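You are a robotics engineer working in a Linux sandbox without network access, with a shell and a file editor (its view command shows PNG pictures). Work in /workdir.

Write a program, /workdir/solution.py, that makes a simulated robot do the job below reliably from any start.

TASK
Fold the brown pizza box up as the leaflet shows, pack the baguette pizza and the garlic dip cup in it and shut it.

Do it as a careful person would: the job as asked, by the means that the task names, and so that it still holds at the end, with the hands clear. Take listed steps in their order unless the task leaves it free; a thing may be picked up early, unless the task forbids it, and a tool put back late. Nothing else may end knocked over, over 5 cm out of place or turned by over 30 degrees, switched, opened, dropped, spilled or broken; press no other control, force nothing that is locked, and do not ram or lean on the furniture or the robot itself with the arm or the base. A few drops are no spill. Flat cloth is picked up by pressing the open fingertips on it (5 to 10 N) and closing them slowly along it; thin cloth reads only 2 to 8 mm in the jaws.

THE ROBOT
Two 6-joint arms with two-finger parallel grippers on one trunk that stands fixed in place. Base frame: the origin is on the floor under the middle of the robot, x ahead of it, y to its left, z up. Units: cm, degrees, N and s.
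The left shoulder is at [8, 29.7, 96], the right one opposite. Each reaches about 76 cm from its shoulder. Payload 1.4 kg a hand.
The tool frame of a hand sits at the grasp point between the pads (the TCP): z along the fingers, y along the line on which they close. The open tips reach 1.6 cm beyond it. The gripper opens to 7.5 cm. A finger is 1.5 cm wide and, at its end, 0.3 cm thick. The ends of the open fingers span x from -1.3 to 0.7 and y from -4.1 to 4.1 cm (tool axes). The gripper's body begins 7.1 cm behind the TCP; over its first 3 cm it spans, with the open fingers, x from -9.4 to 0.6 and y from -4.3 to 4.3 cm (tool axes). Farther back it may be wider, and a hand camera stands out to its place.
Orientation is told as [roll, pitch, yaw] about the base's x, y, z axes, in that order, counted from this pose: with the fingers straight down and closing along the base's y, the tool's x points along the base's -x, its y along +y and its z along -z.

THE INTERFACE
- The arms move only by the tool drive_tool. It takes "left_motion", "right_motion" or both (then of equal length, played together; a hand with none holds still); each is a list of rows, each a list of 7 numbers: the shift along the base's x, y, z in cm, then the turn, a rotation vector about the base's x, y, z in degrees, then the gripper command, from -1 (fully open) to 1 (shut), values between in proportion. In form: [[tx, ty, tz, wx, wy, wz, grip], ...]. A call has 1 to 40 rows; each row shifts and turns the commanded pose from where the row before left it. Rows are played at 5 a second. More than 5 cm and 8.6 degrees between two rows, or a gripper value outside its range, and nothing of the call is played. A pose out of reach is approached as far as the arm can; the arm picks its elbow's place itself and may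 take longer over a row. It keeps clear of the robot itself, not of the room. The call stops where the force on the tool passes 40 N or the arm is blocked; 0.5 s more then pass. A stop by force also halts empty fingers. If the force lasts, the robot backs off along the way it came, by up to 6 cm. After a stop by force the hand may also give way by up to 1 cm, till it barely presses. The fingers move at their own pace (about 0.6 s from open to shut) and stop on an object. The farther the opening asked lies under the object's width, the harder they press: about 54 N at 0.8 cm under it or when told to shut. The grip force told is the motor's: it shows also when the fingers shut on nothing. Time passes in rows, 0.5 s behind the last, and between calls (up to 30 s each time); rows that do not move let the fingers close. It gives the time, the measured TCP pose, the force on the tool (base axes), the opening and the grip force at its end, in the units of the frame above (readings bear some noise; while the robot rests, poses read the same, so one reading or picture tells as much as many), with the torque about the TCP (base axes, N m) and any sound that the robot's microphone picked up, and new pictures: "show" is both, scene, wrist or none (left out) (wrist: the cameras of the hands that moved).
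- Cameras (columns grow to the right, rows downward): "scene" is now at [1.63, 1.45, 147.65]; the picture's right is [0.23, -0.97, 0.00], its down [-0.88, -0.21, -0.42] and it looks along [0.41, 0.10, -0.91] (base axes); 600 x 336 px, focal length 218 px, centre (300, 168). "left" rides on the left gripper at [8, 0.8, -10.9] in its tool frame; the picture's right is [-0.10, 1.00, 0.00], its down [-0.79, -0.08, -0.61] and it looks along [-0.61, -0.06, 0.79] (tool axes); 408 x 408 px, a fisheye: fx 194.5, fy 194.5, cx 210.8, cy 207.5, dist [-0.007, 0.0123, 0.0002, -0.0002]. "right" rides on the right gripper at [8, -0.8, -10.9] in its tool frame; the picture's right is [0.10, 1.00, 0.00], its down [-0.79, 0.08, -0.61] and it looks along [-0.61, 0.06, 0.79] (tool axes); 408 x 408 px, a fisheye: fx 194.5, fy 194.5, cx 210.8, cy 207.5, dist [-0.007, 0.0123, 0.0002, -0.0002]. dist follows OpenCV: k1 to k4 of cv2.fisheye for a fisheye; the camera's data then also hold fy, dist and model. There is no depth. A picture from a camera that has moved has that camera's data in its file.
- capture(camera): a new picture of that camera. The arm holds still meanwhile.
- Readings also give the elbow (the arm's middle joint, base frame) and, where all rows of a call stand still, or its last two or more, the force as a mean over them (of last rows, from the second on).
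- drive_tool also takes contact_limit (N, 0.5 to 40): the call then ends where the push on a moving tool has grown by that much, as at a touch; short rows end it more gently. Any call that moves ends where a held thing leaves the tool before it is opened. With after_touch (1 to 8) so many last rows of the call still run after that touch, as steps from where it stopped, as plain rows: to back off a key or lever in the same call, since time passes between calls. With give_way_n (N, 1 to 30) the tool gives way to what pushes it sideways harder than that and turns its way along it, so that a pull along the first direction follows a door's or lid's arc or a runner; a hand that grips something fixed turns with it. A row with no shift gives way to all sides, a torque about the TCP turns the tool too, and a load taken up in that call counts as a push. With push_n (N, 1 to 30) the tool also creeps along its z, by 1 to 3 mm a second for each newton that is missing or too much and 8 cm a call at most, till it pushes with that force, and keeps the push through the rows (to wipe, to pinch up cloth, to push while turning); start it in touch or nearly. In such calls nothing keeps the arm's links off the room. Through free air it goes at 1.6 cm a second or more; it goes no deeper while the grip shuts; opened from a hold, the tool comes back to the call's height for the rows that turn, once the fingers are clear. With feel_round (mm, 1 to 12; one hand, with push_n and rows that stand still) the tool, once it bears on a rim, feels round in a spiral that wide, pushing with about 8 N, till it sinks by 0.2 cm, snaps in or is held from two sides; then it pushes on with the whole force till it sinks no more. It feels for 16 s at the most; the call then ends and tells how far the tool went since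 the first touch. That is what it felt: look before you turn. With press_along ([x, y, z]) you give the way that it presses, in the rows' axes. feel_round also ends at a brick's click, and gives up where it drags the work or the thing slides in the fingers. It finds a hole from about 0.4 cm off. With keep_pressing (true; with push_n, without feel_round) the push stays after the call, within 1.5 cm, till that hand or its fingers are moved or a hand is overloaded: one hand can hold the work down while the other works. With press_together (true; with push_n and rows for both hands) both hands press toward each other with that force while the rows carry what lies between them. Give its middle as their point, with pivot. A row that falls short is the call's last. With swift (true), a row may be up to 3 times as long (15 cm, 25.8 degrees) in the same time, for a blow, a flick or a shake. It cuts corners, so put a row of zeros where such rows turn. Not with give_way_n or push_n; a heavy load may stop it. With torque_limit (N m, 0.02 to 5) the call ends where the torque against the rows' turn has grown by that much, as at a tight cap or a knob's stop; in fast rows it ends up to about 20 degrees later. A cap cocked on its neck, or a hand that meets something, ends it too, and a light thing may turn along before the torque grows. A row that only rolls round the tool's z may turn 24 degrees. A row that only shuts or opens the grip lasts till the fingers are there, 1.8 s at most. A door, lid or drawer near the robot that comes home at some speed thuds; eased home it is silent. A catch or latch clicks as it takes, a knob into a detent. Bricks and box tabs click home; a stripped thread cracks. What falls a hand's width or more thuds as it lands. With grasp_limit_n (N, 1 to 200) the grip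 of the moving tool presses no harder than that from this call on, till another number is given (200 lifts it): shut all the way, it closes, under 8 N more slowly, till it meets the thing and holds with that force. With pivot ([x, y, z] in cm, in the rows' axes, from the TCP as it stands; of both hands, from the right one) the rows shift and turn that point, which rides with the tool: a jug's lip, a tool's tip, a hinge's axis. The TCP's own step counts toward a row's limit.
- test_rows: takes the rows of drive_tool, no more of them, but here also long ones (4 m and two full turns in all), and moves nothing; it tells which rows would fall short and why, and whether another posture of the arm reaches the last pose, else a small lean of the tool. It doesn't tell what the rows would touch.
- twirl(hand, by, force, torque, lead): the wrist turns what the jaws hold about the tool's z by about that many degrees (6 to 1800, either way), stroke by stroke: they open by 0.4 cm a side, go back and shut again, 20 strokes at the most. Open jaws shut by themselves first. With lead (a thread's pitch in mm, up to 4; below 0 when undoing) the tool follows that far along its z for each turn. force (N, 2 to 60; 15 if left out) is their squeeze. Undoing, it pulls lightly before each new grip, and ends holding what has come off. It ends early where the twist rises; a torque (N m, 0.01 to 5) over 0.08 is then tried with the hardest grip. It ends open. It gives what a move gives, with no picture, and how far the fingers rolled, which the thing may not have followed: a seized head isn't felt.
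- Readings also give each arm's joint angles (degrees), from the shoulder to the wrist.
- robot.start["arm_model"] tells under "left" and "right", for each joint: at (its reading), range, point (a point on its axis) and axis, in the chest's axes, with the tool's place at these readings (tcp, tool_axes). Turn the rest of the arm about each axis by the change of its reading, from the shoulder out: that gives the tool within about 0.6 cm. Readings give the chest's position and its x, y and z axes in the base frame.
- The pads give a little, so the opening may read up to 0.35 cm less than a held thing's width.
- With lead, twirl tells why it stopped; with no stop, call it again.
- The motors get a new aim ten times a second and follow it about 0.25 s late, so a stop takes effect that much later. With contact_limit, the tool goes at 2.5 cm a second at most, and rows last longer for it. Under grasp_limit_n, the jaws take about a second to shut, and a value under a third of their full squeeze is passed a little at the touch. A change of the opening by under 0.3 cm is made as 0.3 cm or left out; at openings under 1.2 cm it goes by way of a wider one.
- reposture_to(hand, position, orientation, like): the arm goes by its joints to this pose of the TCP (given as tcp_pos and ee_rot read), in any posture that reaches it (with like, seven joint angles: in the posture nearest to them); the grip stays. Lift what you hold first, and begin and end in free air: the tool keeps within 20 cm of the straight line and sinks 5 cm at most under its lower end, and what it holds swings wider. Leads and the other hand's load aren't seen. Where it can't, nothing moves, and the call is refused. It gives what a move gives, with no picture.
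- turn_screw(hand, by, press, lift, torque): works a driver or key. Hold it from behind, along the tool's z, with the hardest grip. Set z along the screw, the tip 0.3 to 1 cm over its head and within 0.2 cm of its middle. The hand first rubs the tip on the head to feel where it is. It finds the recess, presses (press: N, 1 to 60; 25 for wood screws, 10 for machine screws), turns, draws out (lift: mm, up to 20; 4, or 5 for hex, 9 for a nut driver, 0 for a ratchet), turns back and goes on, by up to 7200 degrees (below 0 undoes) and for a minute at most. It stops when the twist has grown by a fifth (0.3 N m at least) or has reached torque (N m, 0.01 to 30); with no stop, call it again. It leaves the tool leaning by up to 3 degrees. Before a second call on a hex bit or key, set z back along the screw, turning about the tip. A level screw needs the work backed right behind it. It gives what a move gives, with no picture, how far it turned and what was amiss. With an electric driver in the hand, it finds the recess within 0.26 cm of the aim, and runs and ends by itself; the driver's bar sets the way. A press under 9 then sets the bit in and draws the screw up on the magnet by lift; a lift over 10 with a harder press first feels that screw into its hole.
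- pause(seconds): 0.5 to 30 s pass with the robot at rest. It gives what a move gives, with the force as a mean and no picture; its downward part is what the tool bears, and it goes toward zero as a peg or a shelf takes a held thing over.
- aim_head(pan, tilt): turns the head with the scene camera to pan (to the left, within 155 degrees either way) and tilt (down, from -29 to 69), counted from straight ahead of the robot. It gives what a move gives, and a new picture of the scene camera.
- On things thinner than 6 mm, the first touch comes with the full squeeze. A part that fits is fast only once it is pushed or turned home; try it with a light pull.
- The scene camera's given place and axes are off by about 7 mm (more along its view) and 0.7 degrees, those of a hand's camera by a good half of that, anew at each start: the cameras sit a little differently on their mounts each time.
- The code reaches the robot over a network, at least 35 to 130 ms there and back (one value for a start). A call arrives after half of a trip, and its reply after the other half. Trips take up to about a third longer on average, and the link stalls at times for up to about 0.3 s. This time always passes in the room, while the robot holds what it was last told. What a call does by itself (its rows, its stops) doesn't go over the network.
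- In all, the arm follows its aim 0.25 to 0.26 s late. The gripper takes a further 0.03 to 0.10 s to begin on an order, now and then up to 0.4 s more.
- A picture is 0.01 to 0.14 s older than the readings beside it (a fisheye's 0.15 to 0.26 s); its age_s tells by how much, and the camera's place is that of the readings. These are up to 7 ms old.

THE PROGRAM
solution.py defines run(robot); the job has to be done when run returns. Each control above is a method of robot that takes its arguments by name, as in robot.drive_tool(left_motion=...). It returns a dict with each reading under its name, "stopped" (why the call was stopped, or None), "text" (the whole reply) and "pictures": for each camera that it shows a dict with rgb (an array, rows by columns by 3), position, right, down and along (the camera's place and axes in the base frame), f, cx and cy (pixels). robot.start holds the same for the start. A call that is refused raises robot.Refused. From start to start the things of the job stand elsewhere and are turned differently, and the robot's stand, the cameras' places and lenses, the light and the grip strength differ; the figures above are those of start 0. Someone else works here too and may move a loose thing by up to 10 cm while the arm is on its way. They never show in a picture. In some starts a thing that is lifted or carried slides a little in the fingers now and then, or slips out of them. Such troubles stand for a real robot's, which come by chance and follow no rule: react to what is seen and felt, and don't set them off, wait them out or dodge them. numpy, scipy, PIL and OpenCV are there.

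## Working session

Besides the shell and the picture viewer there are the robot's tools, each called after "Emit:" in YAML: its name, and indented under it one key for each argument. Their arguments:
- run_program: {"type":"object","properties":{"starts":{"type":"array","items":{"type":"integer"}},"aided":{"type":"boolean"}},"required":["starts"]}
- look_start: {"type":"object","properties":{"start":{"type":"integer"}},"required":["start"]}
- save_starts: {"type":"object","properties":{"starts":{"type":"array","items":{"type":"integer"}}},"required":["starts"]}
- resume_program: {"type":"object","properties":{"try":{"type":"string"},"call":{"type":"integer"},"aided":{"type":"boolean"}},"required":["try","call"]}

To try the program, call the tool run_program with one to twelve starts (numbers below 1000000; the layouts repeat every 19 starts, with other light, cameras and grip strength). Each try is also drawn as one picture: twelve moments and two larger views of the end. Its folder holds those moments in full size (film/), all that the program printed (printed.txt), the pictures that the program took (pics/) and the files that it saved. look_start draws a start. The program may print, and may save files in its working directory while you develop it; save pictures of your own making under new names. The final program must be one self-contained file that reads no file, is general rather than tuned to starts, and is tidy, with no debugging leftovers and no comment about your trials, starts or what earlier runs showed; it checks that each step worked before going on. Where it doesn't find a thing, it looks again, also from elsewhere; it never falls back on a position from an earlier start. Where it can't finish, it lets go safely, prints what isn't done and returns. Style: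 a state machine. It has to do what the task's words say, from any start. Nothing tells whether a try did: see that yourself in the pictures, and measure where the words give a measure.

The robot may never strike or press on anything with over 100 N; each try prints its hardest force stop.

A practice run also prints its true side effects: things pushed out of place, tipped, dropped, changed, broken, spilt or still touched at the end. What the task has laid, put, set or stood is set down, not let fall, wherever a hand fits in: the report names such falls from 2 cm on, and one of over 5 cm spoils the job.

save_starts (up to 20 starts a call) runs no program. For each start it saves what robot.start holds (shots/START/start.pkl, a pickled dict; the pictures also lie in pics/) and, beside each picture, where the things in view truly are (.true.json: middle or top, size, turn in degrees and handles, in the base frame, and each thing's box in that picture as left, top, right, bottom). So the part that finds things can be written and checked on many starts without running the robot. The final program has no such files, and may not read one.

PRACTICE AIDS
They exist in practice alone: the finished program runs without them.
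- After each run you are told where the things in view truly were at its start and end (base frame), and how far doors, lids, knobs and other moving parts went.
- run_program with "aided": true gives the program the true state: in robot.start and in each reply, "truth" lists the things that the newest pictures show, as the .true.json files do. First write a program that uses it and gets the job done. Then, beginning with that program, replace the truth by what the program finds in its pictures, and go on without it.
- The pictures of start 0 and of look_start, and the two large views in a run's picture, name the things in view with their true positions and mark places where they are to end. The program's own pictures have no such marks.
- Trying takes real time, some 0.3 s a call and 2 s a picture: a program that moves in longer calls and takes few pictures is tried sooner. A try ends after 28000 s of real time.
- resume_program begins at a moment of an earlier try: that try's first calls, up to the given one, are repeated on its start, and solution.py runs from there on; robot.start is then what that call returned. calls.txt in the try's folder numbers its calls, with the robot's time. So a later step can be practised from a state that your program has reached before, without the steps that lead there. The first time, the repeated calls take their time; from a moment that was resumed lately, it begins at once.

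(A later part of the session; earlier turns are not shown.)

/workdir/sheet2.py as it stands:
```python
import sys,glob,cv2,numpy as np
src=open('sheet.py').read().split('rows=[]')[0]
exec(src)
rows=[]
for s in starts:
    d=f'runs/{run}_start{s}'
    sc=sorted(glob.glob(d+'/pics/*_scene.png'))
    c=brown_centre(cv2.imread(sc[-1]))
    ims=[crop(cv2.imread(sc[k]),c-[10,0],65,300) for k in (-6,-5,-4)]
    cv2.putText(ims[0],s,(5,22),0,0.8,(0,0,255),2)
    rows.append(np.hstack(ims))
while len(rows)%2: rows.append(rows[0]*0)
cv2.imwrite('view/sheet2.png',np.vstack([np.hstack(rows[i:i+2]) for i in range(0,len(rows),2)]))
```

View /workdir/view/a.png

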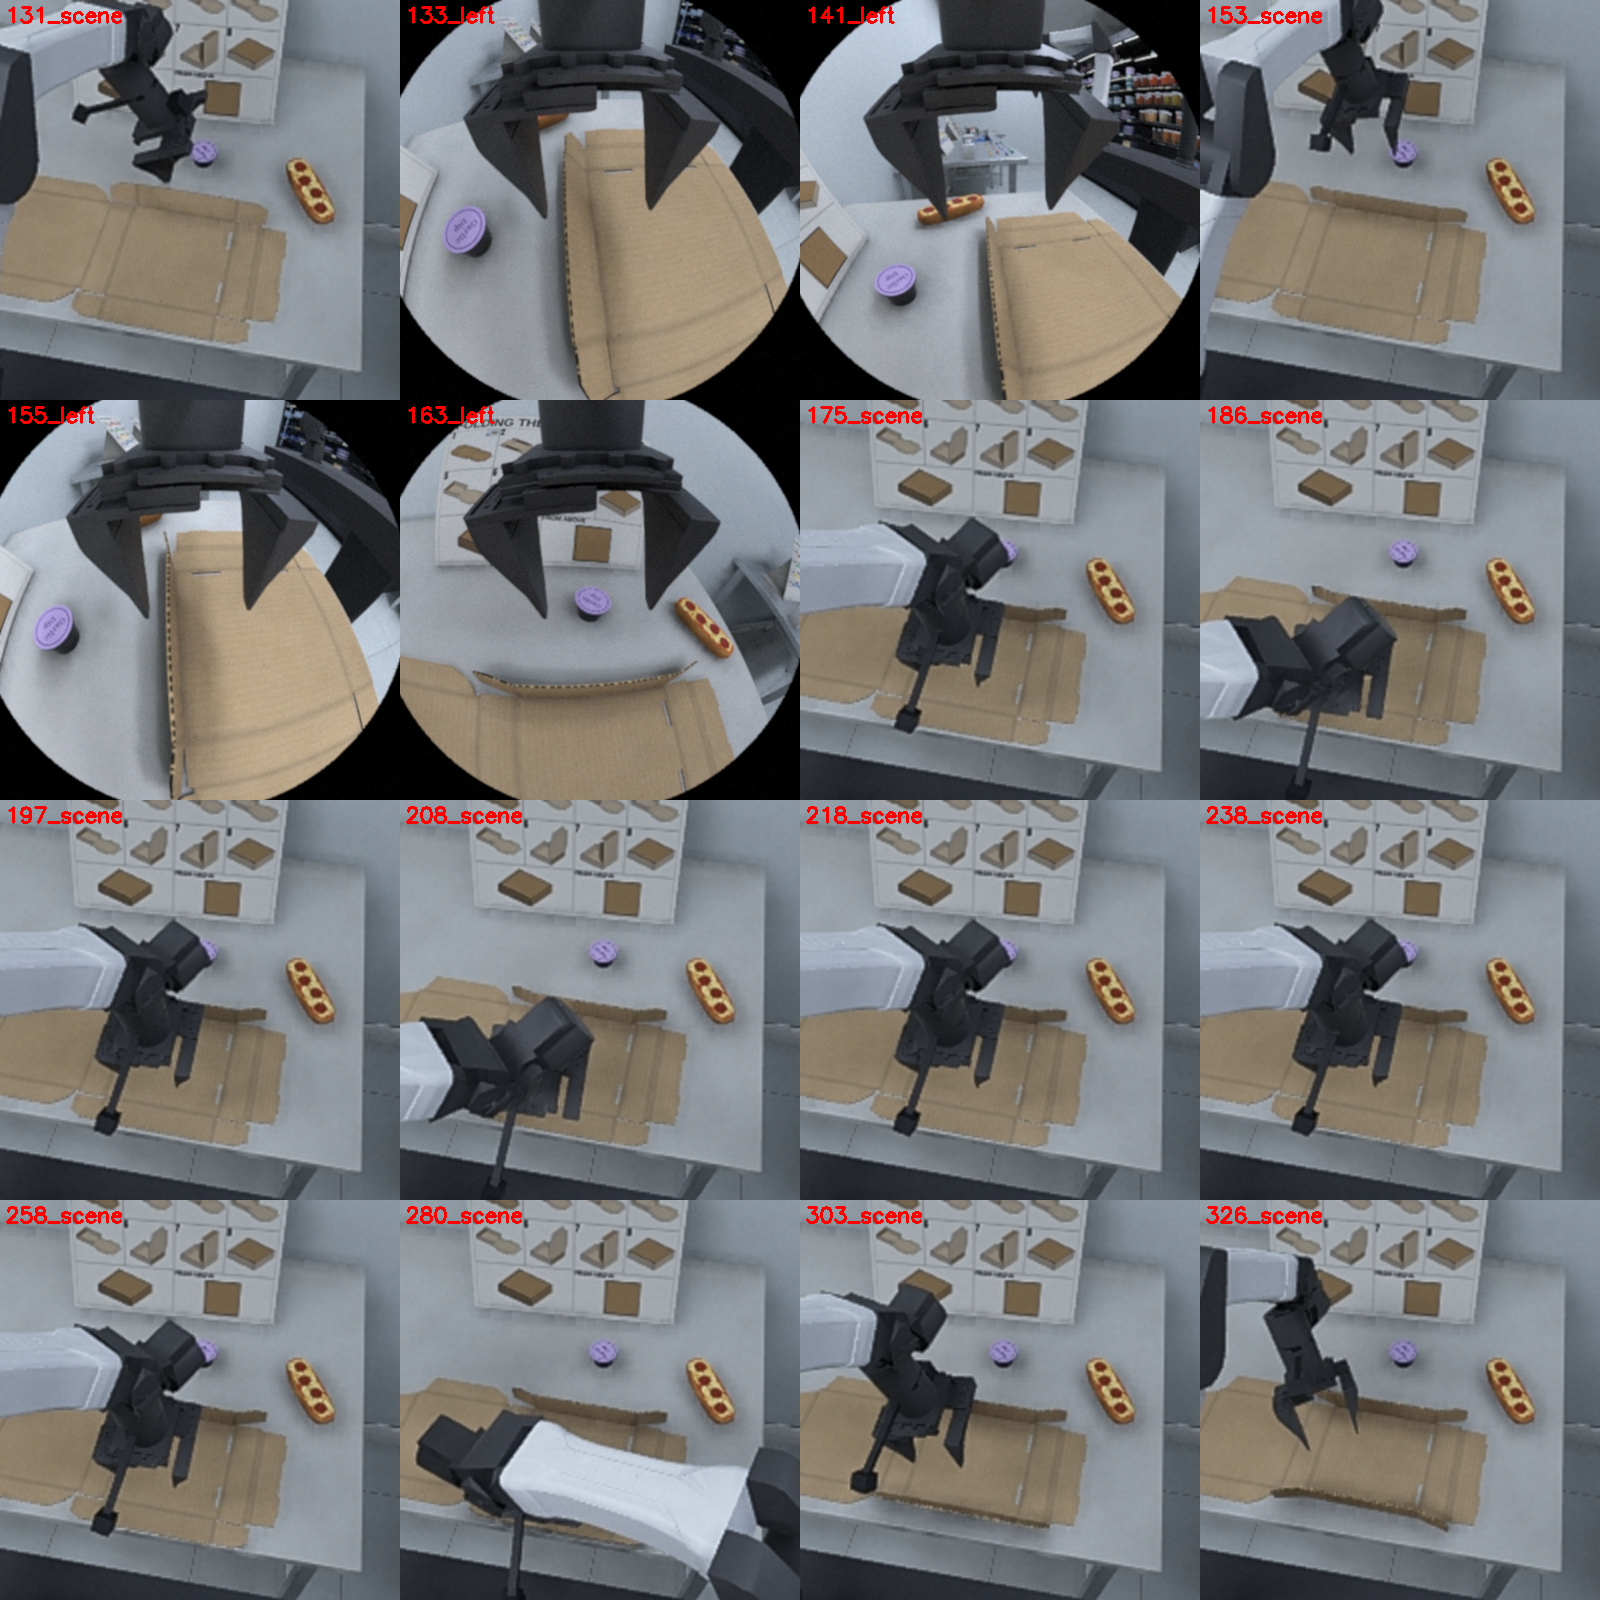

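Emit:
run_program:
  starts: [173,174,175,176,177,178,179,180,181,182,183,184]

```text
start 173: the program ran to its end; ended at 1553 s after 570 calls; force stops 2, the hardest at 40 N; side effects: none; picture: runs/124_start173/film.png
truly, at the start (base frame, cm): brown pizza box middle [39.1, 21.7, 74.1], turned 15.0 degrees; baguette pizza middle [30.0, -1.8, 75.3], turned -38.0 degrees; brown pizza box inside top [39.1, 21.8, 74.3], turned 15.0 degrees; garlic dip cup middle [57.3, -10.7, 75.4], turned -122.0 degrees; brown pizza box left side middle [28.3, 18.8, 74.1], turned to 0.0 degrees (shut 90.0, open 0.0); brown pizza box left back ear middle [25.4, 30.1, 74.1], turned to 0.0 degrees (shut 90.0, open 0.0); brown pizza box back wall middle [36.2, 33.0, 74.1], turned to -0.0 degrees (shut 90.0, open 0.0); brown pizza box left front ear middle [31.3, 7.3, 74.1], turned to -0.0 degrees (shut 90.0, open 0.0); brown pizza box front wall middle [42.1, 10.3, 74.1], turned to -0.0 degrees (shut 90.0, open 0.0); brown pizza box wall top middle [42.8, 7.9, 74.1], turned to 0.0 degrees (shut 90.0, open 0.0); brown pizza box right side middle [50.0, 24.5, 74.1], turned to 0.0 degrees (shut 90.0, open 0.0); brown pizza box inner wall middle [43.4, 5.6, 74.1], turned to 0.0 degrees (shut 90.0, open 0.0); brown pizza box right back ear middle [47.0, 35.8, 74.1], turned to 0.0 degrees (shut 90.0, open 0.0); brown pizza box left lid wing middle [23.3, 41.5, 74.1], turned to 0.0 degrees (shut 90.0, open 0.0); brown pizza box lid middle [33.3, 43.8, 74.1], turned to 0.0 degrees (shut 90.0, open 0.0); brown pizza box right front ear middle [53.0, 13.0, 74.1], turned to -0.0 degrees (shut 90.0, open 0.0)
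truly, at the end (base frame, cm): brown pizza box inside top [41.0, 12.2, 74.3], turned 8.0 degrees; brown pizza box left back ear middle [33.2, 20.3, 76.3], turned to 90.4 degrees (shut 90.0, open 0.0); brown pizza box back wall middle [39.8, 21.6, 76.3], turned to 87.6 degrees (shut 90.0, open 0.0)
truly, parts that move: brown pizza box left side turns from 90 (shut) to 0 (open) degrees: 0 at the start, 0 to 146.7 on the way, 89.5 at the end; brown pizza box left back ear turns from 90 (shut) to 0 (open) degrees: 0 at the start, -28.2 to 172 on the way, 90.4 at the end; brown pizza box back wall turns from 90 (shut) to 0 (open) degrees: -0 at the start, -0 to 90.6 on the way, 87.6 at the end; brown pizza box left front ear turns from 90 (shut) to 0 (open) degrees: -0 at the start, -28.2 to 152.2 on the way, 89.5 at the end; brown pizza box front wall turns from 90 (shut) to 0 (open) degrees: -0 at the start, -0.1 to 90.8 on the way, 89.4 at the end; brown pizza box wall top turns from 90 (shut) to 0 (open) degrees: 0 at the start, 0 to 97.6 on the way, 81.7 at the end; brown pizza box right side turns from 90 (shut) to 0 (open) degrees: 0 at the start, 0 to 152.1 on the way, 89.5 at the end; brown pizza box inner wall turns from 90 (shut) to 0 (open) degrees: 0 at the start, 0 to 109.9 on the way, 97.2 at the end
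The box is folded, packed and shut.

start 174: the program ran to its end; ended at 1729 s after 649 calls; force stops 0; side effects: none; picture: runs/124_start174/film.png
truly, at the start (base frame, cm): brown pizza box middle [36.3, 5.9, 74.1], turned -15.0 degrees; baguette pizza middle [29.3, -15.7, 75.3], turned -175.0 degrees; brown pizza box inside top [36.3, 6.0, 74.3], turned -15.0 degrees; garlic dip cup middle [60.7, -15.1, 75.4], turned -156.0 degrees; brown pizza box left side middle [25.4, 8.7, 74.1], turned to 0.0 degrees (shut 90.0, open 0.0); brown pizza box back wall middle [39.2, 17.2, 74.1], turned to -0.0 degrees (shut 90.0, open 0.0); brown pizza box inner wall middle [32.1, -10.3, 74.1], turned to 0.0 degrees (shut 90.0, open 0.0); brown pizza box left back ear middle [28.4, 20.0, 74.1], turned to 0.0 degrees (shut 90.0, open 0.0); brown pizza box wall top middle [32.7, -7.9, 74.1], turned to 0.0 degrees (shut 90.0, open 0.0); brown pizza box front wall middle [33.3, -5.5, 74.1], turned to -0.0 degrees (shut 90.0, open 0.0); brown pizza box right front ear middle [44.1, -8.5, 74.1], turned to -0.0 degrees (shut 90.0, open 0.0); brown pizza box left front ear middle [22.4, -2.9, 74.1], turned to -0.0 degrees (shut 90.0, open 0.0); brown pizza box right side middle [47.1, 3.0, 74.1], turned to 0.0 degrees (shut 90.0, open 0.0); brown pizza box right back ear middle [50.0, 14.3, 74.1], turned to 0.0 degrees (shut 90.0, open 0.0); brown pizza box lid middle [42.1, 28.0, 74.1], turned to 0.0 degrees (shut 90.0, open 0.0); brown pizza box left lid wing middle [32.2, 30.9, 74.1], turned to 0.0 degrees (shut 90.0, open 0.0)
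truly, at the end (base frame, cm): brown pizza box inside top [40.4, 9.9, 74.3], turned -3.0 degrees; brown pizza box left back ear middle [34.2, 19.2, 76.3], turned to 91.5 degrees (shut 90.0, open 0.0); brown pizza box back wall middle [40.9, 19.3, 76.3], turned to 88.4 degrees (shut 90.0, open 0.0)
truly, parts that move: brown pizza box left side turns from 90 (shut) to 0 (open) degrees: 0 at the start, 0 to 146.8 on the way, 89.5 at the end; brown pizza box back wall turns from 90 (shut) to 0 (open) degrees: -0 at the start, -0 to 90.6 on the way, 88.4 at the end; brown pizza box inner wall turns from 90 (shut) to 0 (open) degrees: 0 at the start, -0.2 to 109.4 on the way, 98.5 at the end; brown pizza box left back ear turns from 90 (shut) to 0 (open) degrees: 0 at the start, -28 to 171.8 on the way, 91.5 at the end; brown pizza box wall top turns from 90 (shut) to 0 (open) degrees: 0 at the start, 0 to 97.4 on the way, 80.4 at the end; brown pizza box front wall turns from 90 (shut) to 0 (open) degrees: -0 at the start, -0.1 to 90.7 on the way, 89.4 at the end; brown pizza box right front ear turns from 90 (shut) to 0 (open) degrees: -0 at the start, -33.6 to 156.5 on the way, 89.5 at the end; brown pizza box left front ear turns from 90 (shut) to 0 (open) degrees: -0 at the start, -28.1 to 153.7 on the way, 89.5 at the end
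pack: the cup has been moved
The box is folded, packed and shut.

start 175: the program ran to its end; ended at 1527 s after 585 calls; force stops 1, the hardest at 40 N; side effects: none; picture: runs/124_start175/film.png
truly, at the start (base frame, cm): brown pizza box middle [43.1, 31.6, 74.1], turned 9.0 degrees; baguette pizza middle [40.6, -1.4, 75.3], turned 18.0 degrees; brown pizza box inside top [43.1, 31.7, 74.3], turned 9.0 degrees; garlic dip cup middle [59.2, -0.3, 75.4], turned -167.0 degrees; brown pizza box left side middle [32.1, 29.7, 74.1], turned to 0.0 degrees (shut 90.0, open 0.0); brown pizza box left front ear middle [34.1, 17.9, 74.1], turned to -0.0 degrees (shut 90.0, open 0.0); brown pizza box left back ear middle [30.2, 41.2, 74.1], turned to 0.0 degrees (shut 90.0, open 0.0); brown pizza box front wall middle [45.1, 20.0, 74.1], turned to -0.0 degrees (shut 90.0, open 0.0); brown pizza box wall top middle [45.5, 17.5, 74.1], turned to 0.0 degrees (shut 90.0, open 0.0); brown pizza box back wall middle [41.2, 43.1, 74.1], turned to -0.0 degrees (shut 90.0, open 0.0); brown pizza box inner wall middle [45.9, 15.1, 74.1], turned to 0.0 degrees (shut 90.0, open 0.0); brown pizza box left lid wing middle [29.2, 52.8, 74.1], turned to 0.0 degrees (shut 90.0, open 0.0); brown pizza box right side middle [54.2, 33.4, 74.1], turned to 0.0 degrees (shut 90.0, open 0.0); brown pizza box right front ear middle [56.2, 21.6, 74.1], turned to -0.0 degrees (shut 90.0, open 0.0); brown pizza box lid middle [39.4, 54.2, 74.1], turned to 0.0 degrees (shut 90.0, open 0.0); brown pizza box right back ear middle [52.3, 44.9, 74.1], turned to 0.0 degrees (shut 90.0, open 0.0)
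truly, at the end (base frame, cm): brown pizza box inside top [40.5, 14.0, 74.3], turned 6.0 degrees; brown pizza box back wall middle [39.5, 23.4, 76.3], turned to 87.2 degrees (shut 90.0, open 0.0)
truly, parts that move: brown pizza box left side turns from 90 (shut) to 0 (open) degrees: 0 at the start, 0 to 150.6 on the way, 89.7 at the end; brown pizza box left front ear turns from 90 (shut) to 0 (open) degrees: -0 at the start, -44.7 to 154.3 on the way, 89.5 at the end; brown pizza box left back ear turns from 90 (shut) to 0 (open) degrees: 0 at the start, -44.6 to 160.6 on the way, 89.3 at the end; brown pizza box front wall turns from 90 (shut) to 0 (open) degrees: -0 at the start, -0.1 to 90.6 on the way, 89.3 at the end; brown pizza box wall top turns from 90 (shut) to 0 (open) degrees: 0 at the start, 0 to 98.1 on the way, 85.8 at the end; brown pizza box back wall turns from 90 (shut) to 0 (open) degrees: -0 at the start, -0 to 90.6 on the way, 87.2 at the end; brown pizza box inner wall turns from 90 (shut) to 0 (open) degrees: 0 at the start, 0 to 109.6 on the way, 93.3 at the end; brown pizza box left lid wing turns from 90 (shut) to 0 (open) degrees: 0 at the start, -0.5 to 149.6 on the way, 87.7 at the end
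The box is folded, packed and shut.

start 176: the program ran to its end; ended at 1609 s after 612 calls; force stops 0; side effects: none; picture: runs/124_start176/film.png
truly, at the start (base frame, cm): brown pizza box middle [47.3, 13.3, 74.1], turned -17.0 degrees; baguette pizza middle [43.9, -8.4, 75.3], turned 144.0 degrees; brown pizza box inside top [47.4, 13.5, 74.3], turned -17.0 degrees; garlic dip cup middle [64.3, -4.7, 75.4], turned 177.0 degrees; brown pizza box inner wall middle [42.5, -2.6, 74.1], turned to -0.0 degrees (shut 90.0, open 0.0); brown pizza box left side middle [36.6, 16.6, 74.1], turned to 0.0 degrees (shut 90.0, open 0.0); brown pizza box wall top middle [43.2, -0.3, 74.1], turned to -0.0 degrees (shut 90.0, open 0.0); brown pizza box left front ear middle [33.1, 5.2, 74.1], turned to 0.0 degrees (shut 90.0, open 0.0); brown pizza box left back ear middle [40.0, 27.7, 74.1], turned to 0.0 degrees (shut 90.0, open 0.0); brown pizza box front wall middle [43.9, 2.1, 74.1], turned to -0.0 degrees (shut 90.0, open 0.0); brown pizza box back wall middle [50.7, 24.6, 74.1], turned to -0.0 degrees (shut 90.0, open 0.0); brown pizza box left lid wing middle [44.2, 38.5, 74.1], turned to 0.0 degrees (shut 90.0, open 0.0); brown pizza box right front ear middle [54.6, -1.3, 74.1], turned to -0.0 degrees (shut 90.0, open 0.0); brown pizza box lid middle [54.0, 35.3, 74.1], turned to 0.0 degrees (shut 90.0, open 0.0); brown pizza box right side middle [58.1, 10.1, 74.1], turned to 0.0 degrees (shut 90.0, open 0.0); brown pizza box right back ear middle [61.4, 21.3, 74.1], turned to 0.0 degrees (shut 90.0, open 0.0)
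truly, at the end (base frame, cm): brown pizza box middle [42.0, 12.9, 74.1], turned 1.0 degrees; brown pizza box inside top [42.0, 13.1, 74.3], turned 1.0 degrees; brown pizza box left back ear middle [35.3, 22.0, 76.3], turned to 91.7 degrees (shut 90.0, open 0.0); brown pizza box back wall middle [41.9, 22.5, 76.3], turned to 88.7 degrees (shut 90.0, open 0.0)
truly, parts that move: brown pizza box inner wall turns from 90 (shut) to 0 (open) degrees: -0 at the start, -0 to 109.5 on the way, 97 at the end; brown pizza box left side turns from 90 (shut) to 0 (open) degrees: 0 at the start, 0 to 145 on the way, 89.4 at the end; brown pizza box wall top turns from 90 (shut) to 0 (open) degrees: -0 at the start, -0 to 97.3 on the way, 82 at the end; brown pizza box left front ear turns from 90 (shut) to 0 (open) degrees: 0 at the start, -20.4 to 156.5 on the way, 89.5 at the end; brown pizza box left back ear turns from 90 (shut) to 0 (open) degrees: 0 at the start, -20.8 to 171.9 on the way, 91.7 at the end; brown pizza box front wall turns from 90 (shut) to 0 (open) degrees: -0 at the start, -0.1 to 90.9 on the way, 89.4 at the end; brown pizza box back wall turns from 90 (shut) to 0 (open) degrees: -0 at the start, -0 to 90.7 on the way, 88.7 at the end; brown pizza box left lid wing turns from 90 (shut) to 0 (open) degrees: 0 at the start, -0.3 to 150 on the way, 88.4 at the end
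The box is folded, packed and shut.

start 177: the program ran to its end; ended at 1581 s after 585 calls; force stops 0; side effects: none; picture: runs/124_start177/film.png
truly, at the start (base frame, cm): brown pizza box middle [42.2, 22.4, 74.1], turned 25.0 degrees; baguette pizza middle [37.0, -10.4, 75.3], turned 50.0 degrees; brown pizza box inside top [42.1, 22.6, 74.3], turned 25.0 degrees; garlic dip cup middle [60.4, -10.5, 75.4], turned -176.0 degrees; brown pizza box left back ear middle [27.1, 28.3, 74.1], turned to 0.0 degrees (shut 90.0, open 0.0); brown pizza box back wall middle [37.2, 33.0, 74.1], turned to -0.0 degrees (shut 90.0, open 0.0); brown pizza box left side middle [32.0, 17.7, 74.1], turned to 0.0 degrees (shut 90.0, open 0.0); brown pizza box left lid wing middle [23.1, 39.2, 74.1], turned to 0.0 degrees (shut 90.0, open 0.0); brown pizza box lid middle [32.6, 43.2, 74.1], turned to 0.0 degrees (shut 90.0, open 0.0); brown pizza box right back ear middle [47.4, 37.7, 74.1], turned to 0.0 degrees (shut 90.0, open 0.0); brown pizza box right side middle [52.3, 27.1, 74.1], turned to 0.0 degrees (shut 90.0, open 0.0); brown pizza box front wall middle [47.1, 11.7, 74.1], turned to -0.0 degrees (shut 90.0, open 0.0); brown pizza box left front ear middle [37.0, 6.9, 74.1], turned to 0.0 degrees (shut 90.0, open 0.0); brown pizza box wall top middle [48.1, 9.5, 74.1], turned to 0.0 degrees (shut 90.0, open 0.0); brown pizza box right lid wing middle [41.8, 47.8, 74.1], turned to 0.0 degrees (shut 90.0, open 0.0); brown pizza box inner wall middle [49.1, 7.3, 74.1], turned to 0.0 degrees (shut 90.0, open 0.0)
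truly, at the end (base frame, cm): brown pizza box middle [41.3, 12.6, 74.1], turned 6.0 degrees; brown pizza box inside top [41.2, 12.8, 74.3], turned 6.0 degrees; brown pizza box left back ear middle [33.7, 21.1, 76.3], turned to 90.5 degrees (shut 90.0, open 0.0); brown pizza box back wall middle [40.3, 22.2, 76.3], turned to 87.9 degrees (shut 90.0, open 0.0)
truly, parts that move: brown pizza box left back ear turns from 90 (shut) to 0 (open) degrees: 0 at the start, -27.4 to 172 on the way, 90.5 at the end; brown pizza box back wall turns from 90 (shut) to 0 (open) degrees: -0 at the start, -0 to 90.6 on the way, 87.9 at the end; brown pizza box left side turns from 90 (shut) to 0 (open) degrees: 0 at the start, 0 to 145.9 on the way, 89.4 at the end; brown pizza box left lid wing turns from 90 (shut) to 0 (open) degrees: 0 at the start, -0.4 to 150.4 on the way, 88.4 at the end; brown pizza box lid turns from 90 (shut) to 0 (open) degrees: 0 at the start, -0.1 to 94.2 on the way, 94.2 at the end; brown pizza box right back ear turns from 90 (shut) to 0 (open) degrees: 0 at the start, -46.3 to 159.8 on the way, 89.4 at the end; brown pizza box right side turns from 90 (shut) to 0 (open) degrees: 0 at the start, 0 to 151 on the way, 89.7 at the end; brown pizza box front wall turns from 90 (shut) to 0 (open) degrees: -0 at the start, -0.1 to 90.8 on the way, 89.4 at the end
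The box is folded, packed and shut.

start 178: the program ran to its end; ended at 1693 s after 622 calls; force stops 1, the hardest at 40 N; side effects: none; picture: runs/124_start178/film.png
truly, at the start (base frame, cm): brown pizza box middle [40.7, 20.2, 74.1], turned 25.0 degrees; baguette pizza middle [38.6, -3.0, 75.3], turned 3.0 degrees; brown pizza box inside top [40.6, 20.4, 74.3], turned 25.0 degrees; garlic dip cup middle [39.2, -15.0, 75.4], turned -1.0 degrees; brown pizza box left back ear middle [25.6, 26.1, 74.1], turned to 0.0 degrees (shut 90.0, open 0.0); brown pizza box back wall middle [35.8, 30.9, 74.1], turned to -0.0 degrees (shut 90.0, open 0.0); brown pizza box left side middle [30.5, 15.5, 74.1], turned to 0.0 degrees (shut 90.0, open 0.0); brown pizza box left lid wing middle [21.6, 37.0, 74.1], turned to 0.0 degrees (shut 90.0, open 0.0); brown pizza box lid middle [31.1, 41.0, 74.1], turned to 0.0 degrees (shut 90.0, open 0.0); brown pizza box right back ear middle [46.0, 35.5, 74.1], turned to 0.0 degrees (shut 90.0, open 0.0); brown pizza box right side middle [50.9, 24.9, 74.1], turned to 0.0 degrees (shut 90.0, open 0.0); brown pizza box left front ear middle [35.5, 4.7, 74.1], turned to -0.0 degrees (shut 90.0, open 0.0); brown pizza box front wall middle [45.6, 9.6, 74.1], turned to -0.0 degrees (shut 90.0, open 0.0); brown pizza box right lid wing middle [40.3, 45.6, 74.1], turned to 0.0 degrees (shut 90.0, open 0.0); brown pizza box wall top middle [46.6, 7.3, 74.1], turned to 0.0 degrees (shut 90.0, open 0.0); brown pizza box lid flap middle [26.6, 50.8, 74.1], turned to 0.0 degrees (shut 90.0, open 0.0)
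truly, at the end (base frame, cm): brown pizza box middle [41.0, 12.0, 74.1], turned 4.0 degrees; brown pizza box inside top [41.0, 12.2, 74.3], turned 4.0 degrees; brown pizza box left back ear middle [33.7, 20.8, 76.3], turned to 90.2 degrees (shut 90.0, open 0.0); brown pizza box back wall middle [40.3, 21.7, 76.3], turned to 87.5 degrees (shut 90.0, open 0.0)
truly, parts that move: brown pizza box left back ear turns from 90 (shut) to 0 (open) degrees: 0 at the start, -46.2 to 166.2 on the way, 90.2 at the end; brown pizza box back wall turns from 90 (shut) to 0 (open) degrees: -0 at the start, -0 to 90.6 on the way, 87.5 at the end; brown pizza box left side turns from 90 (shut) to 0 (open) degrees: 0 at the start, 0 to 151.1 on the way, 89.5 at the end; brown pizza box left lid wing turns from 90 (shut) to 0 (open) degrees: 0 at the start, 0 to 150.7 on the way, 88.6 at the end; brown pizza box lid turns from 90 (shut) to 0 (open) degrees: 0 at the start, -0.1 to 94.5 on the way, 94.5 at the end; brown pizza box right back ear turns from 90 (shut) to 0 (open) degrees: 0 at the start, -49.9 to 169.5 on the way, 89.4 at the end; brown pizza box right side turns from 90 (shut) to 0 (open) degrees: 0 at the start, 0 to 152 on the way, 89.8 at the end; brown pizza box left front ear turns from 90 (shut) to 0 (open) degrees: -0 at the start, -46.2 to 155.9 on the way, 89.5 at the end
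make_room: the baguette has been moved
The box is folded, packed and shut.

start 179: the program ran to its end; ended at 1551 s after 605 calls; force stops 0; side effects: none; picture: runs/124_start179/film.png
truly, at the start (base frame, cm): brown pizza box middle [39.1, -6.2, 74.1], turned 11.0 degrees; baguette pizza middle [56.2, -26.1, 75.3], turned 13.0 degrees; brown pizza box inside top [39.1, -6.0, 74.3], turned 11.0 degrees; garlic dip cup middle [60.8, -9.1, 75.4], turned 71.0 degrees; brown pizza box left back ear middle [25.9, 3.2, 74.1], turned to 0.0 degrees (shut 90.0, open 0.0); brown pizza box left lid wing middle [24.7, 14.7, 74.1], turned to 0.0 degrees (shut 90.0, open 0.0); brown pizza box back wall middle [36.9, 5.3, 74.1], turned to -0.0 degrees (shut 90.0, open 0.0); brown pizza box lid middle [34.8, 16.3, 74.1], turned to 0.0 degrees (shut 90.0, open 0.0); brown pizza box left side middle [28.1, -8.3, 74.1], turned to 0.0 degrees (shut 90.0, open 0.0); brown pizza box lid flap middle [32.8, 26.9, 74.1], turned to 0.0 degrees (shut 90.0, open 0.0); brown pizza box right back ear middle [47.9, 7.3, 74.1], turned to 0.0 degrees (shut 90.0, open 0.0); brown pizza box right lid wing middle [44.9, 18.5, 74.1], turned to 0.0 degrees (shut 90.0, open 0.0); brown pizza box right side middle [50.1, -4.1, 74.1], turned to 0.0 degrees (shut 90.0, open 0.0); brown pizza box left front ear middle [30.3, -20.0, 74.1], turned to -0.0 degrees (shut 90.0, open 0.0); brown pizza box front wall middle [41.3, -17.7, 74.1], turned to -0.0 degrees (shut 90.0, open 0.0); brown pizza box wall top middle [41.7, -20.2, 74.1], turned to 0.0 degrees (shut 90.0, open 0.0)
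truly, at the end (base frame, cm): brown pizza box inside top [46.0, 12.6, 74.3], turned 12.0 degrees; brown pizza box left back ear middle [37.6, 19.9, 76.3], turned to 92.5 degrees (shut 90.0, open 0.0)
truly, parts that move: brown pizza box left back ear turns from 90 (shut) to 0 (open) degrees: 0 at the start, -31.1 to 168.1 on the way, 92.5 at the end; brown pizza box left lid wing turns from 90 (shut) to 0 (open) degrees: 0 at the start, 0 to 151.2 on the way, 88.6 at the end; brown pizza box back wall turns from 90 (shut) to 0 (open) degrees: -0 at the start, -0 to 90.6 on the way, 89.3 at the end; brown pizza box lid turns from 90 (shut) to 0 (open) degrees: 0 at the start, -0.1 to 92.8 on the way, 92.8 at the end; brown pizza box left side turns from 90 (shut) to 0 (open) degrees: 0 at the start, 0 to 147.5 on the way, 89.4 at the end; brown pizza box lid flap turns from 90 (shut) to 0 (open) degrees: 0 at the start, -8.4 to 119.6 on the way, 87.3 at the end; brown pizza box right back ear turns from 90 (shut) to 0 (open) degrees: 0 at the start, -49.1 to 157.3 on the way, 89.5 at the end; brown pizza box right lid wing turns from 90 (shut) to 0 (open) degrees: 0 at the start, 0 to 149.9 on the way, 87.9 at the end
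raise_back: the arms cannot reach for the next move
The box is folded, packed and shut.

start 180: the program ran to its end; ended at 1564 s after 580 calls; force stops 0; side effects: none; picture: runs/124_start180/film.png
truly, at the start (base frame, cm): brown pizza box middle [43.5, 11.6, 74.1], turned -3.0 degrees; baguette pizza middle [38.4, -13.2, 75.3], turned -17.0 degrees; brown pizza box inside top [43.5, 11.8, 74.3], turned -3.0 degrees; garlic dip cup middle [60.5, -10.7, 75.4], turned 27.0 degrees; brown pizza box left side middle [32.3, 12.1, 74.1], turned to 0.0 degrees (shut 90.0, open 0.0); brown pizza box left front ear middle [31.8, 0.2, 74.1], turned to -0.0 degrees (shut 90.0, open 0.0); brown pizza box left back ear middle [32.9, 23.8, 74.1], turned to 0.0 degrees (shut 90.0, open 0.0); brown pizza box front wall middle [43.0, -0.1, 74.1], turned to -0.0 degrees (shut 90.0, open 0.0); brown pizza box back wall middle [44.1, 23.3, 74.1], turned to -0.0 degrees (shut 90.0, open 0.0); brown pizza box wall top middle [42.9, -2.6, 74.1], turned to 0.0 degrees (shut 90.0, open 0.0); brown pizza box inner wall middle [42.8, -5.1, 74.1], turned to 0.0 degrees (shut 90.0, open 0.0); brown pizza box right side middle [54.7, 11.1, 74.1], turned to 0.0 degrees (shut 90.0, open 0.0); brown pizza box left lid wing middle [34.4, 35.3, 74.1], turned to 0.0 degrees (shut 90.0, open 0.0); brown pizza box right front ear middle [54.2, -0.9, 74.1], turned to -0.0 degrees (shut 90.0, open 0.0); brown pizza box right back ear middle [55.3, 22.7, 74.1], turned to 0.0 degrees (shut 90.0, open 0.0); brown pizza box lid middle [44.6, 34.5, 74.1], turned to 0.0 degrees (shut 90.0, open 0.0)
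truly, at the end (base frame, cm): brown pizza box inside top [42.3, 11.1, 74.3], turned 2.0 degrees; brown pizza box back wall middle [42.0, 20.6, 76.3], turned to 87.3 degrees (shut 90.0, open 0.0)
truly, parts that move: brown pizza box left side turns from 90 (shut) to 0 (open) degrees: 0 at the start, 0 to 148.4 on the way, 89.5 at the end; brown pizza box left front ear turns from 90 (shut) to 0 (open) degrees: -0 at the start, -28.4 to 152.6 on the way, 89.5 at the end; brown pizza box left back ear turns from 90 (shut) to 0 (open) degrees: 0 at the start, -29 to 168.5 on the way, 89.7 at the end; brown pizza box front wall turns from 90 (shut) to 0 (open) degrees: -0 at the start, -0 to 90.7 on the way, 89.4 at the end; brown pizza box back wall turns from 90 (shut) to 0 (open) degrees: -0 at the start, -0.1 to 90.6 on the way, 87.3 at the end; brown pizza box wall top turns from 90 (shut) to 0 (open) degrees: 0 at the start, 0 to 98.1 on the way, 81.8 at the end; brown pizza box inner wall turns from 90 (shut) to 0 (open) degrees: 0 at the start, -0.1 to 108.9 on the way, 97.1 at the end; brown pizza box right side turns from 90 (shut) to 0 (open) degrees: 0 at the start, 0 to 150.7 on the way, 89.9 at the end
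The box is folded, packed and shut.

start 181: the program ran to its end; ended at 1643 s after 624 calls; force stops 0; side effects: none; picture: runs/124_start181/film.png
truly, at the start (base frame, cm): brown pizza box middle [34.5, 10.6, 74.1], turned -26.0 degrees; baguette pizza middle [28.2, -17.6, 75.3], turned -13.0 degrees; brown pizza box inside top [34.5, 10.8, 74.3], turned -26.0 degrees; garlic dip cup middle [45.2, -21.9, 75.4], turned 39.0 degrees; brown pizza box left side middle [24.4, 15.6, 74.1], turned to 0.0 degrees (shut 90.0, open 0.0); brown pizza box back wall middle [39.7, 21.1, 74.1], turned to -0.0 degrees (shut 90.0, open 0.0); brown pizza box left back ear middle [29.7, 26.0, 74.1], turned to 0.0 degrees (shut 90.0, open 0.0); brown pizza box front wall middle [29.2, 0.1, 74.1], turned to -0.0 degrees (shut 90.0, open 0.0); brown pizza box left front ear middle [19.1, 4.9, 74.1], turned to -0.0 degrees (shut 90.0, open 0.0); brown pizza box right side middle [44.5, 5.6, 74.1], turned to 0.0 degrees (shut 90.0, open 0.0); brown pizza box wall top middle [28.1, -2.1, 74.1], turned to 0.0 degrees (shut 90.0, open 0.0); brown pizza box inner wall middle [27.0, -4.3, 74.1], turned to 0.0 degrees (shut 90.0, open 0.0); brown pizza box right back ear middle [49.7, 16.1, 74.1], turned to 0.0 degrees (shut 90.0, open 0.0); brown pizza box right front ear middle [39.2, -5.1, 74.1], turned to -0.0 degrees (shut 90.0, open 0.0); brown pizza box lid middle [44.7, 31.1, 74.1], turned to 0.0 degrees (shut 90.0, open 0.0); brown pizza box left lid wing middle [35.6, 36.0, 74.1], turned to 0.0 degrees (shut 90.0, open 0.0)
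truly, at the end (base frame, cm): brown pizza box middle [42.5, 6.7, 74.1], turned 0.0 degrees; brown pizza box inside top [42.5, 6.8, 74.3], turned 0.0 degrees; folded green t-shirt middle [39.1, 80.8, 76.9], turned -89.0 degrees
truly, parts that move: brown pizza box left side turns from 90 (shut) to 0 (open) degrees: 0 at the start, 0 to 146.5 on the way, 89.5 at the end; brown pizza box back wall turns from 90 (shut) to 0 (open) degrees: -0 at the start, -0 to 90.6 on the way, 88.3 at the end; brown pizza box left back ear turns from 90 (shut) to 0 (open) degrees: 0 at the start, -24.1 to 159.3 on the way, 91.2 at the end; brown pizza box front wall turns from 90 (shut) to 0 (open) degrees: -0 at the start, -0.1 to 90.9 on the way, 89.4 at the end; brown pizza box left front ear turns from 90 (shut) to 0 (open) degrees: -0 at the start, -23.7 to 155.9 on the way, 89.5 at the end; brown pizza box right side turns from 90 (shut) to 0 (open) degrees: 0 at the start, 0 to 146.7 on the way, 89.5 at the end; brown pizza box wall top turns from 90 (shut) to 0 (open) degrees: 0 at the start, 0 to 98.3 on the way, 81.3 at the end; brown pizza box inner wall turns from 90 (shut) to 0 (open) degrees: 0 at the start, 0 to 109.1 on the way, 97.7 at the end
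pack: the baguette is not in the fingers
pack: the baguette is not in the fingers
The box is folded, packed and shut.

start 182: the program ran to its end; ended at 1549 s after 589 calls; force stops 0; side effects: none; picture: runs/124_start182/film.png
truly, at the start (base frame, cm): brown pizza box middle [39.0, 11.8, 74.1], turned -16.0 degrees; baguette pizza middle [40.6, -14.3, 75.3], turned 107.0 degrees; brown pizza box inside top [39.1, 12.0, 74.3], turned -16.0 degrees; garlic dip cup middle [65.2, -0.2, 75.4], turned -2.0 degrees; brown pizza box left side middle [28.2, 14.9, 74.1], turned to 0.0 degrees (shut 90.0, open 0.0); brown pizza box back wall middle [42.2, 23.1, 74.1], turned to -0.0 degrees (shut 90.0, open 0.0); brown pizza box left back ear middle [31.5, 26.1, 74.1], turned to 0.0 degrees (shut 90.0, open 0.0); brown pizza box front wall middle [35.8, 0.6, 74.1], turned to -0.0 degrees (shut 90.0, open 0.0); brown pizza box right side middle [49.8, 8.8, 74.1], turned to 0.0 degrees (shut 90.0, open 0.0); brown pizza box left front ear middle [25.0, 3.4, 74.1], turned to -0.0 degrees (shut 90.0, open 0.0); brown pizza box right back ear middle [53.0, 20.0, 74.1], turned to 0.0 degrees (shut 90.0, open 0.0); brown pizza box wall top middle [35.1, -1.8, 74.1], turned to 0.0 degrees (shut 90.0, open 0.0); brown pizza box lid middle [45.3, 33.9, 74.1], turned to 0.0 degrees (shut 90.0, open 0.0); brown pizza box left lid wing middle [35.5, 37.0, 74.1], turned to 0.0 degrees (shut 90.0, open 0.0); brown pizza box inner wall middle [34.5, -4.2, 74.1], turned to 0.0 degrees (shut 90.0, open 0.0); brown pizza box right front ear middle [46.5, -2.7, 74.1], turned to -0.0 degrees (shut 90.0, open 0.0)
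truly, at the end (base frame, cm): brown pizza box middle [40.6, 6.8, 74.1], turned 12.0 degrees; brown pizza box inside top [40.6, 7.0, 74.3], turned 12.0 degrees
truly, parts that move: brown pizza box left side turns from 90 (shut) to 0 (open) degrees: 0 at the start, 0 to 146.5 on the way, 89.5 at the end; brown pizza box back wall turns from 90 (shut) to 0 (open) degrees: -0 at the start, -0 to 90.6 on the way, 88.2 at the end; brown pizza box left back ear turns from 90 (shut) to 0 (open) degrees: 0 at the start, -27.9 to 170.2 on the way, 91.1 at the end; brown pizza box front wall turns from 90 (shut) to 0 (open) degrees: -0 at the start, -0.1 to 91 on the way, 89.4 at the end; brown pizza box right side turns from 90 (shut) to 0 (open) degrees: 0 at the start, 0 to 146.7 on the way, 89.5 at the end; brown pizza box left front ear turns from 90 (shut) to 0 (open) degrees: -0 at the start, -27.9 to 152.1 on the way, 89.5 at the end; brown pizza box right back ear turns from 90 (shut) to 0 (open) degrees: 0 at the start, -28.1 to 154.5 on the way, 91 at the end; brown pizza box wall top turns from 90 (shut) to 0 (open) degrees: 0 at the start, 0 to 90.1 on the way, 79.5 at the end
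The box is folded, packed and shut.

start 183: the program ran to its end; ended at 1621 s after 599 calls; force stops 0; side effects: none; picture: runs/124_start183/film.png
truly, at the start (base frame, cm): brown pizza box middle [48.6, 17.3, 74.1], turned -16.0 degrees; baguette pizza middle [46.9, -7.4, 75.3], turned -160.0 degrees; brown pizza box inside top [48.7, 17.5, 74.3], turned -16.0 degrees; garlic dip cup middle [65.4, 2.3, 75.4], turned 54.0 degrees; brown pizza box left side middle [37.8, 20.4, 74.1], turned to 0.0 degrees (shut 90.0, open 0.0); brown pizza box left back ear middle [41.0, 31.6, 74.1], turned to 0.0 degrees (shut 90.0, open 0.0); brown pizza box left front ear middle [34.6, 8.9, 74.1], turned to -0.0 degrees (shut 90.0, open 0.0); brown pizza box back wall middle [51.8, 28.6, 74.1], turned to -0.0 degrees (shut 90.0, open 0.0); brown pizza box left lid wing middle [45.1, 42.5, 74.1], turned to 0.0 degrees (shut 90.0, open 0.0); brown pizza box front wall middle [45.4, 6.0, 74.1], turned to -0.0 degrees (shut 90.0, open 0.0); brown pizza box wall top middle [44.7, 3.6, 74.1], turned to 0.0 degrees (shut 90.0, open 0.0); brown pizza box inner wall middle [44.1, 1.3, 74.1], turned to 0.0 degrees (shut 90.0, open 0.0); brown pizza box lid middle [54.9, 39.4, 74.1], turned to 0.0 degrees (shut 90.0, open 0.0); brown pizza box right side middle [59.4, 14.3, 74.1], turned to 0.0 degrees (shut 90.0, open 0.0); brown pizza box right back ear middle [62.6, 25.5, 74.1], turned to 0.0 degrees (shut 90.0, open 0.0); brown pizza box right front ear middle [56.1, 2.8, 74.1], turned to -0.0 degrees (shut 90.0, open 0.0)
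truly, at the end (base frame, cm): brown pizza box middle [43.8, 12.4, 74.1], turned -1.0 degrees; brown pizza box inside top [43.8, 12.5, 74.3], turned -1.0 degrees; brown pizza box left back ear middle [37.4, 21.7, 76.3], turned to 91.3 degrees (shut 90.0, open 0.0)
truly, parts that move: brown pizza box left side turns from 90 (shut) to 0 (open) degrees: 0 at the start, 0 to 149.4 on the way, 89.5 at the end; brown pizza box left back ear turns from 90 (shut) to 0 (open) degrees: 0 at the start, -39.6 to 169.8 on the way, 91.3 at the end; brown pizza box left front ear turns from 90 (shut) to 0 (open) degrees: -0 at the start, -39.6 to 158 on the way, 89.5 at the end; brown pizza box back wall turns from 90 (shut) to 0 (open) degrees: -0 at the start, -0 to 90.6 on the way, 88.4 at the end; brown pizza box left lid wing turns from 90 (shut) to 0 (open) degrees: 0 at the start, -0.9 to 150.7 on the way, 88.2 at the end; brown pizza box front wall turns from 90 (shut) to 0 (open) degrees: -0 at the start, -0.1 to 90.9 on the way, 89.3 at the end; brown pizza box wall top turns from 90 (shut) to 0 (open) degrees: 0 at the start, 0 to 97.7 on the way, 84.2 at the end; brown pizza box inner wall turns from 90 (shut) to 0 (open) degrees: 0 at the start, 0 to 109.8 on the way, 94.8 at the end
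The box is folded, packed and shut.

start 184: the program ran to its end; ended at 1565 s after 581 calls; force stops 1, the hardest at 40 N; side effects: none; picture: runs/124_start184/film.png
truly, at the start (base frame, cm): brown pizza box middle [43.5, 12.5, 74.1], turned 3.0 degrees; baguette pizza middle [39.5, -15.5, 75.3], turned 109.0 degrees; brown pizza box inside top [43.5, 12.6, 74.3], turned 3.0 degrees; garlic dip cup middle [62.0, -10.5, 75.4], turned 31.0 degrees; brown pizza box left back ear middle [31.7, 23.5, 74.1], turned to 0.0 degrees (shut 90.0, open 0.0); brown pizza box left side middle [32.3, 11.9, 74.1], turned to 0.0 degrees (shut 90.0, open 0.0); brown pizza box back wall middle [42.9, 24.2, 74.1], turned to -0.0 degrees (shut 90.0, open 0.0); brown pizza box left lid wing middle [32.1, 35.1, 74.1], turned to 0.0 degrees (shut 90.0, open 0.0); brown pizza box lid middle [42.3, 35.4, 74.1], turned to 0.0 degrees (shut 90.0, open 0.0); brown pizza box left front ear middle [32.9, 0.0, 74.1], turned to -0.0 degrees (shut 90.0, open 0.0); brown pizza box right back ear middle [54.1, 24.7, 74.1], turned to 0.0 degrees (shut 90.0, open 0.0); brown pizza box front wall middle [44.1, 0.7, 74.1], turned to -0.0 degrees (shut 90.0, open 0.0); brown pizza box right side middle [54.7, 13.0, 74.1], turned to 0.0 degrees (shut 90.0, open 0.0); brown pizza box wall top middle [44.2, -1.7, 74.1], turned to 0.0 degrees (shut 90.0, open 0.0); brown pizza box inner wall middle [44.4, -4.2, 74.1], turned to 0.0 degrees (shut 90.0, open 0.0); brown pizza box right lid wing middle [52.6, 36.2, 74.1], turned to 0.0 degrees (shut 90.0, open 0.0)
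truly, at the end (base frame, cm): brown pizza box inside top [42.8, 9.9, 74.3], turned 13.0 degrees; brown pizza box left back ear middle [34.4, 17.2, 76.3], turned to 91.2 degrees (shut 90.0, open 0.0); brown pizza box back wall middle [40.8, 19.1, 76.3], turned to 88.3 degrees (shut 90.0, open 0.0)
truly, parts that move: brown pizza box left back ear turns from 90 (shut) to 0 (open) degrees: 0 at the start, -32.5 to 165 on the way, 91.2 at the end; brown pizza box left side turns from 90 (shut) to 0 (open) degrees: 0 at the start, 0 to 147.8 on the way, 89.5 at the end; brown pizza box back wall turns from 90 (shut) to 0 (open) degrees: -0 at the start, -0 to 90.6 on the way, 88.3 at the end; brown pizza box left lid wing turns from 90 (shut) to 0 (open) degrees: 0 at the start, 0 to 150.9 on the way, 88.6 at the end; brown pizza box lid turns from 90 (shut) to 0 (open) degrees: 0 at the start, -0.2 to 93.8 on the way, 93.8 at the end; brown pizza box left front ear turns from 90 (shut) to 0 (open) degrees: -0 at the start, -32.6 to 157.4 on the way, 90.1 at the end; brown pizza box right back ear turns from 90 (shut) to 0 (open) degrees: 0 at the start, -35 to 167.4 on the way, 90.9 at the end; brown pizza box front wall turns from 90 (shut) to 0 (open) degrees: -0 at the start, -0 to 90.7 on the way, 89.4 at the end
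The box is folded, packed and shut.
```

```bash
cd /workdir && python3 sheet.py 124 173 174 175 176 177 178 179 180 181 182 183 184 && python3 sheet2.py 124 173 174 175 176 177 178 179 180 181 182 183 184
```

```text
(no output)
```

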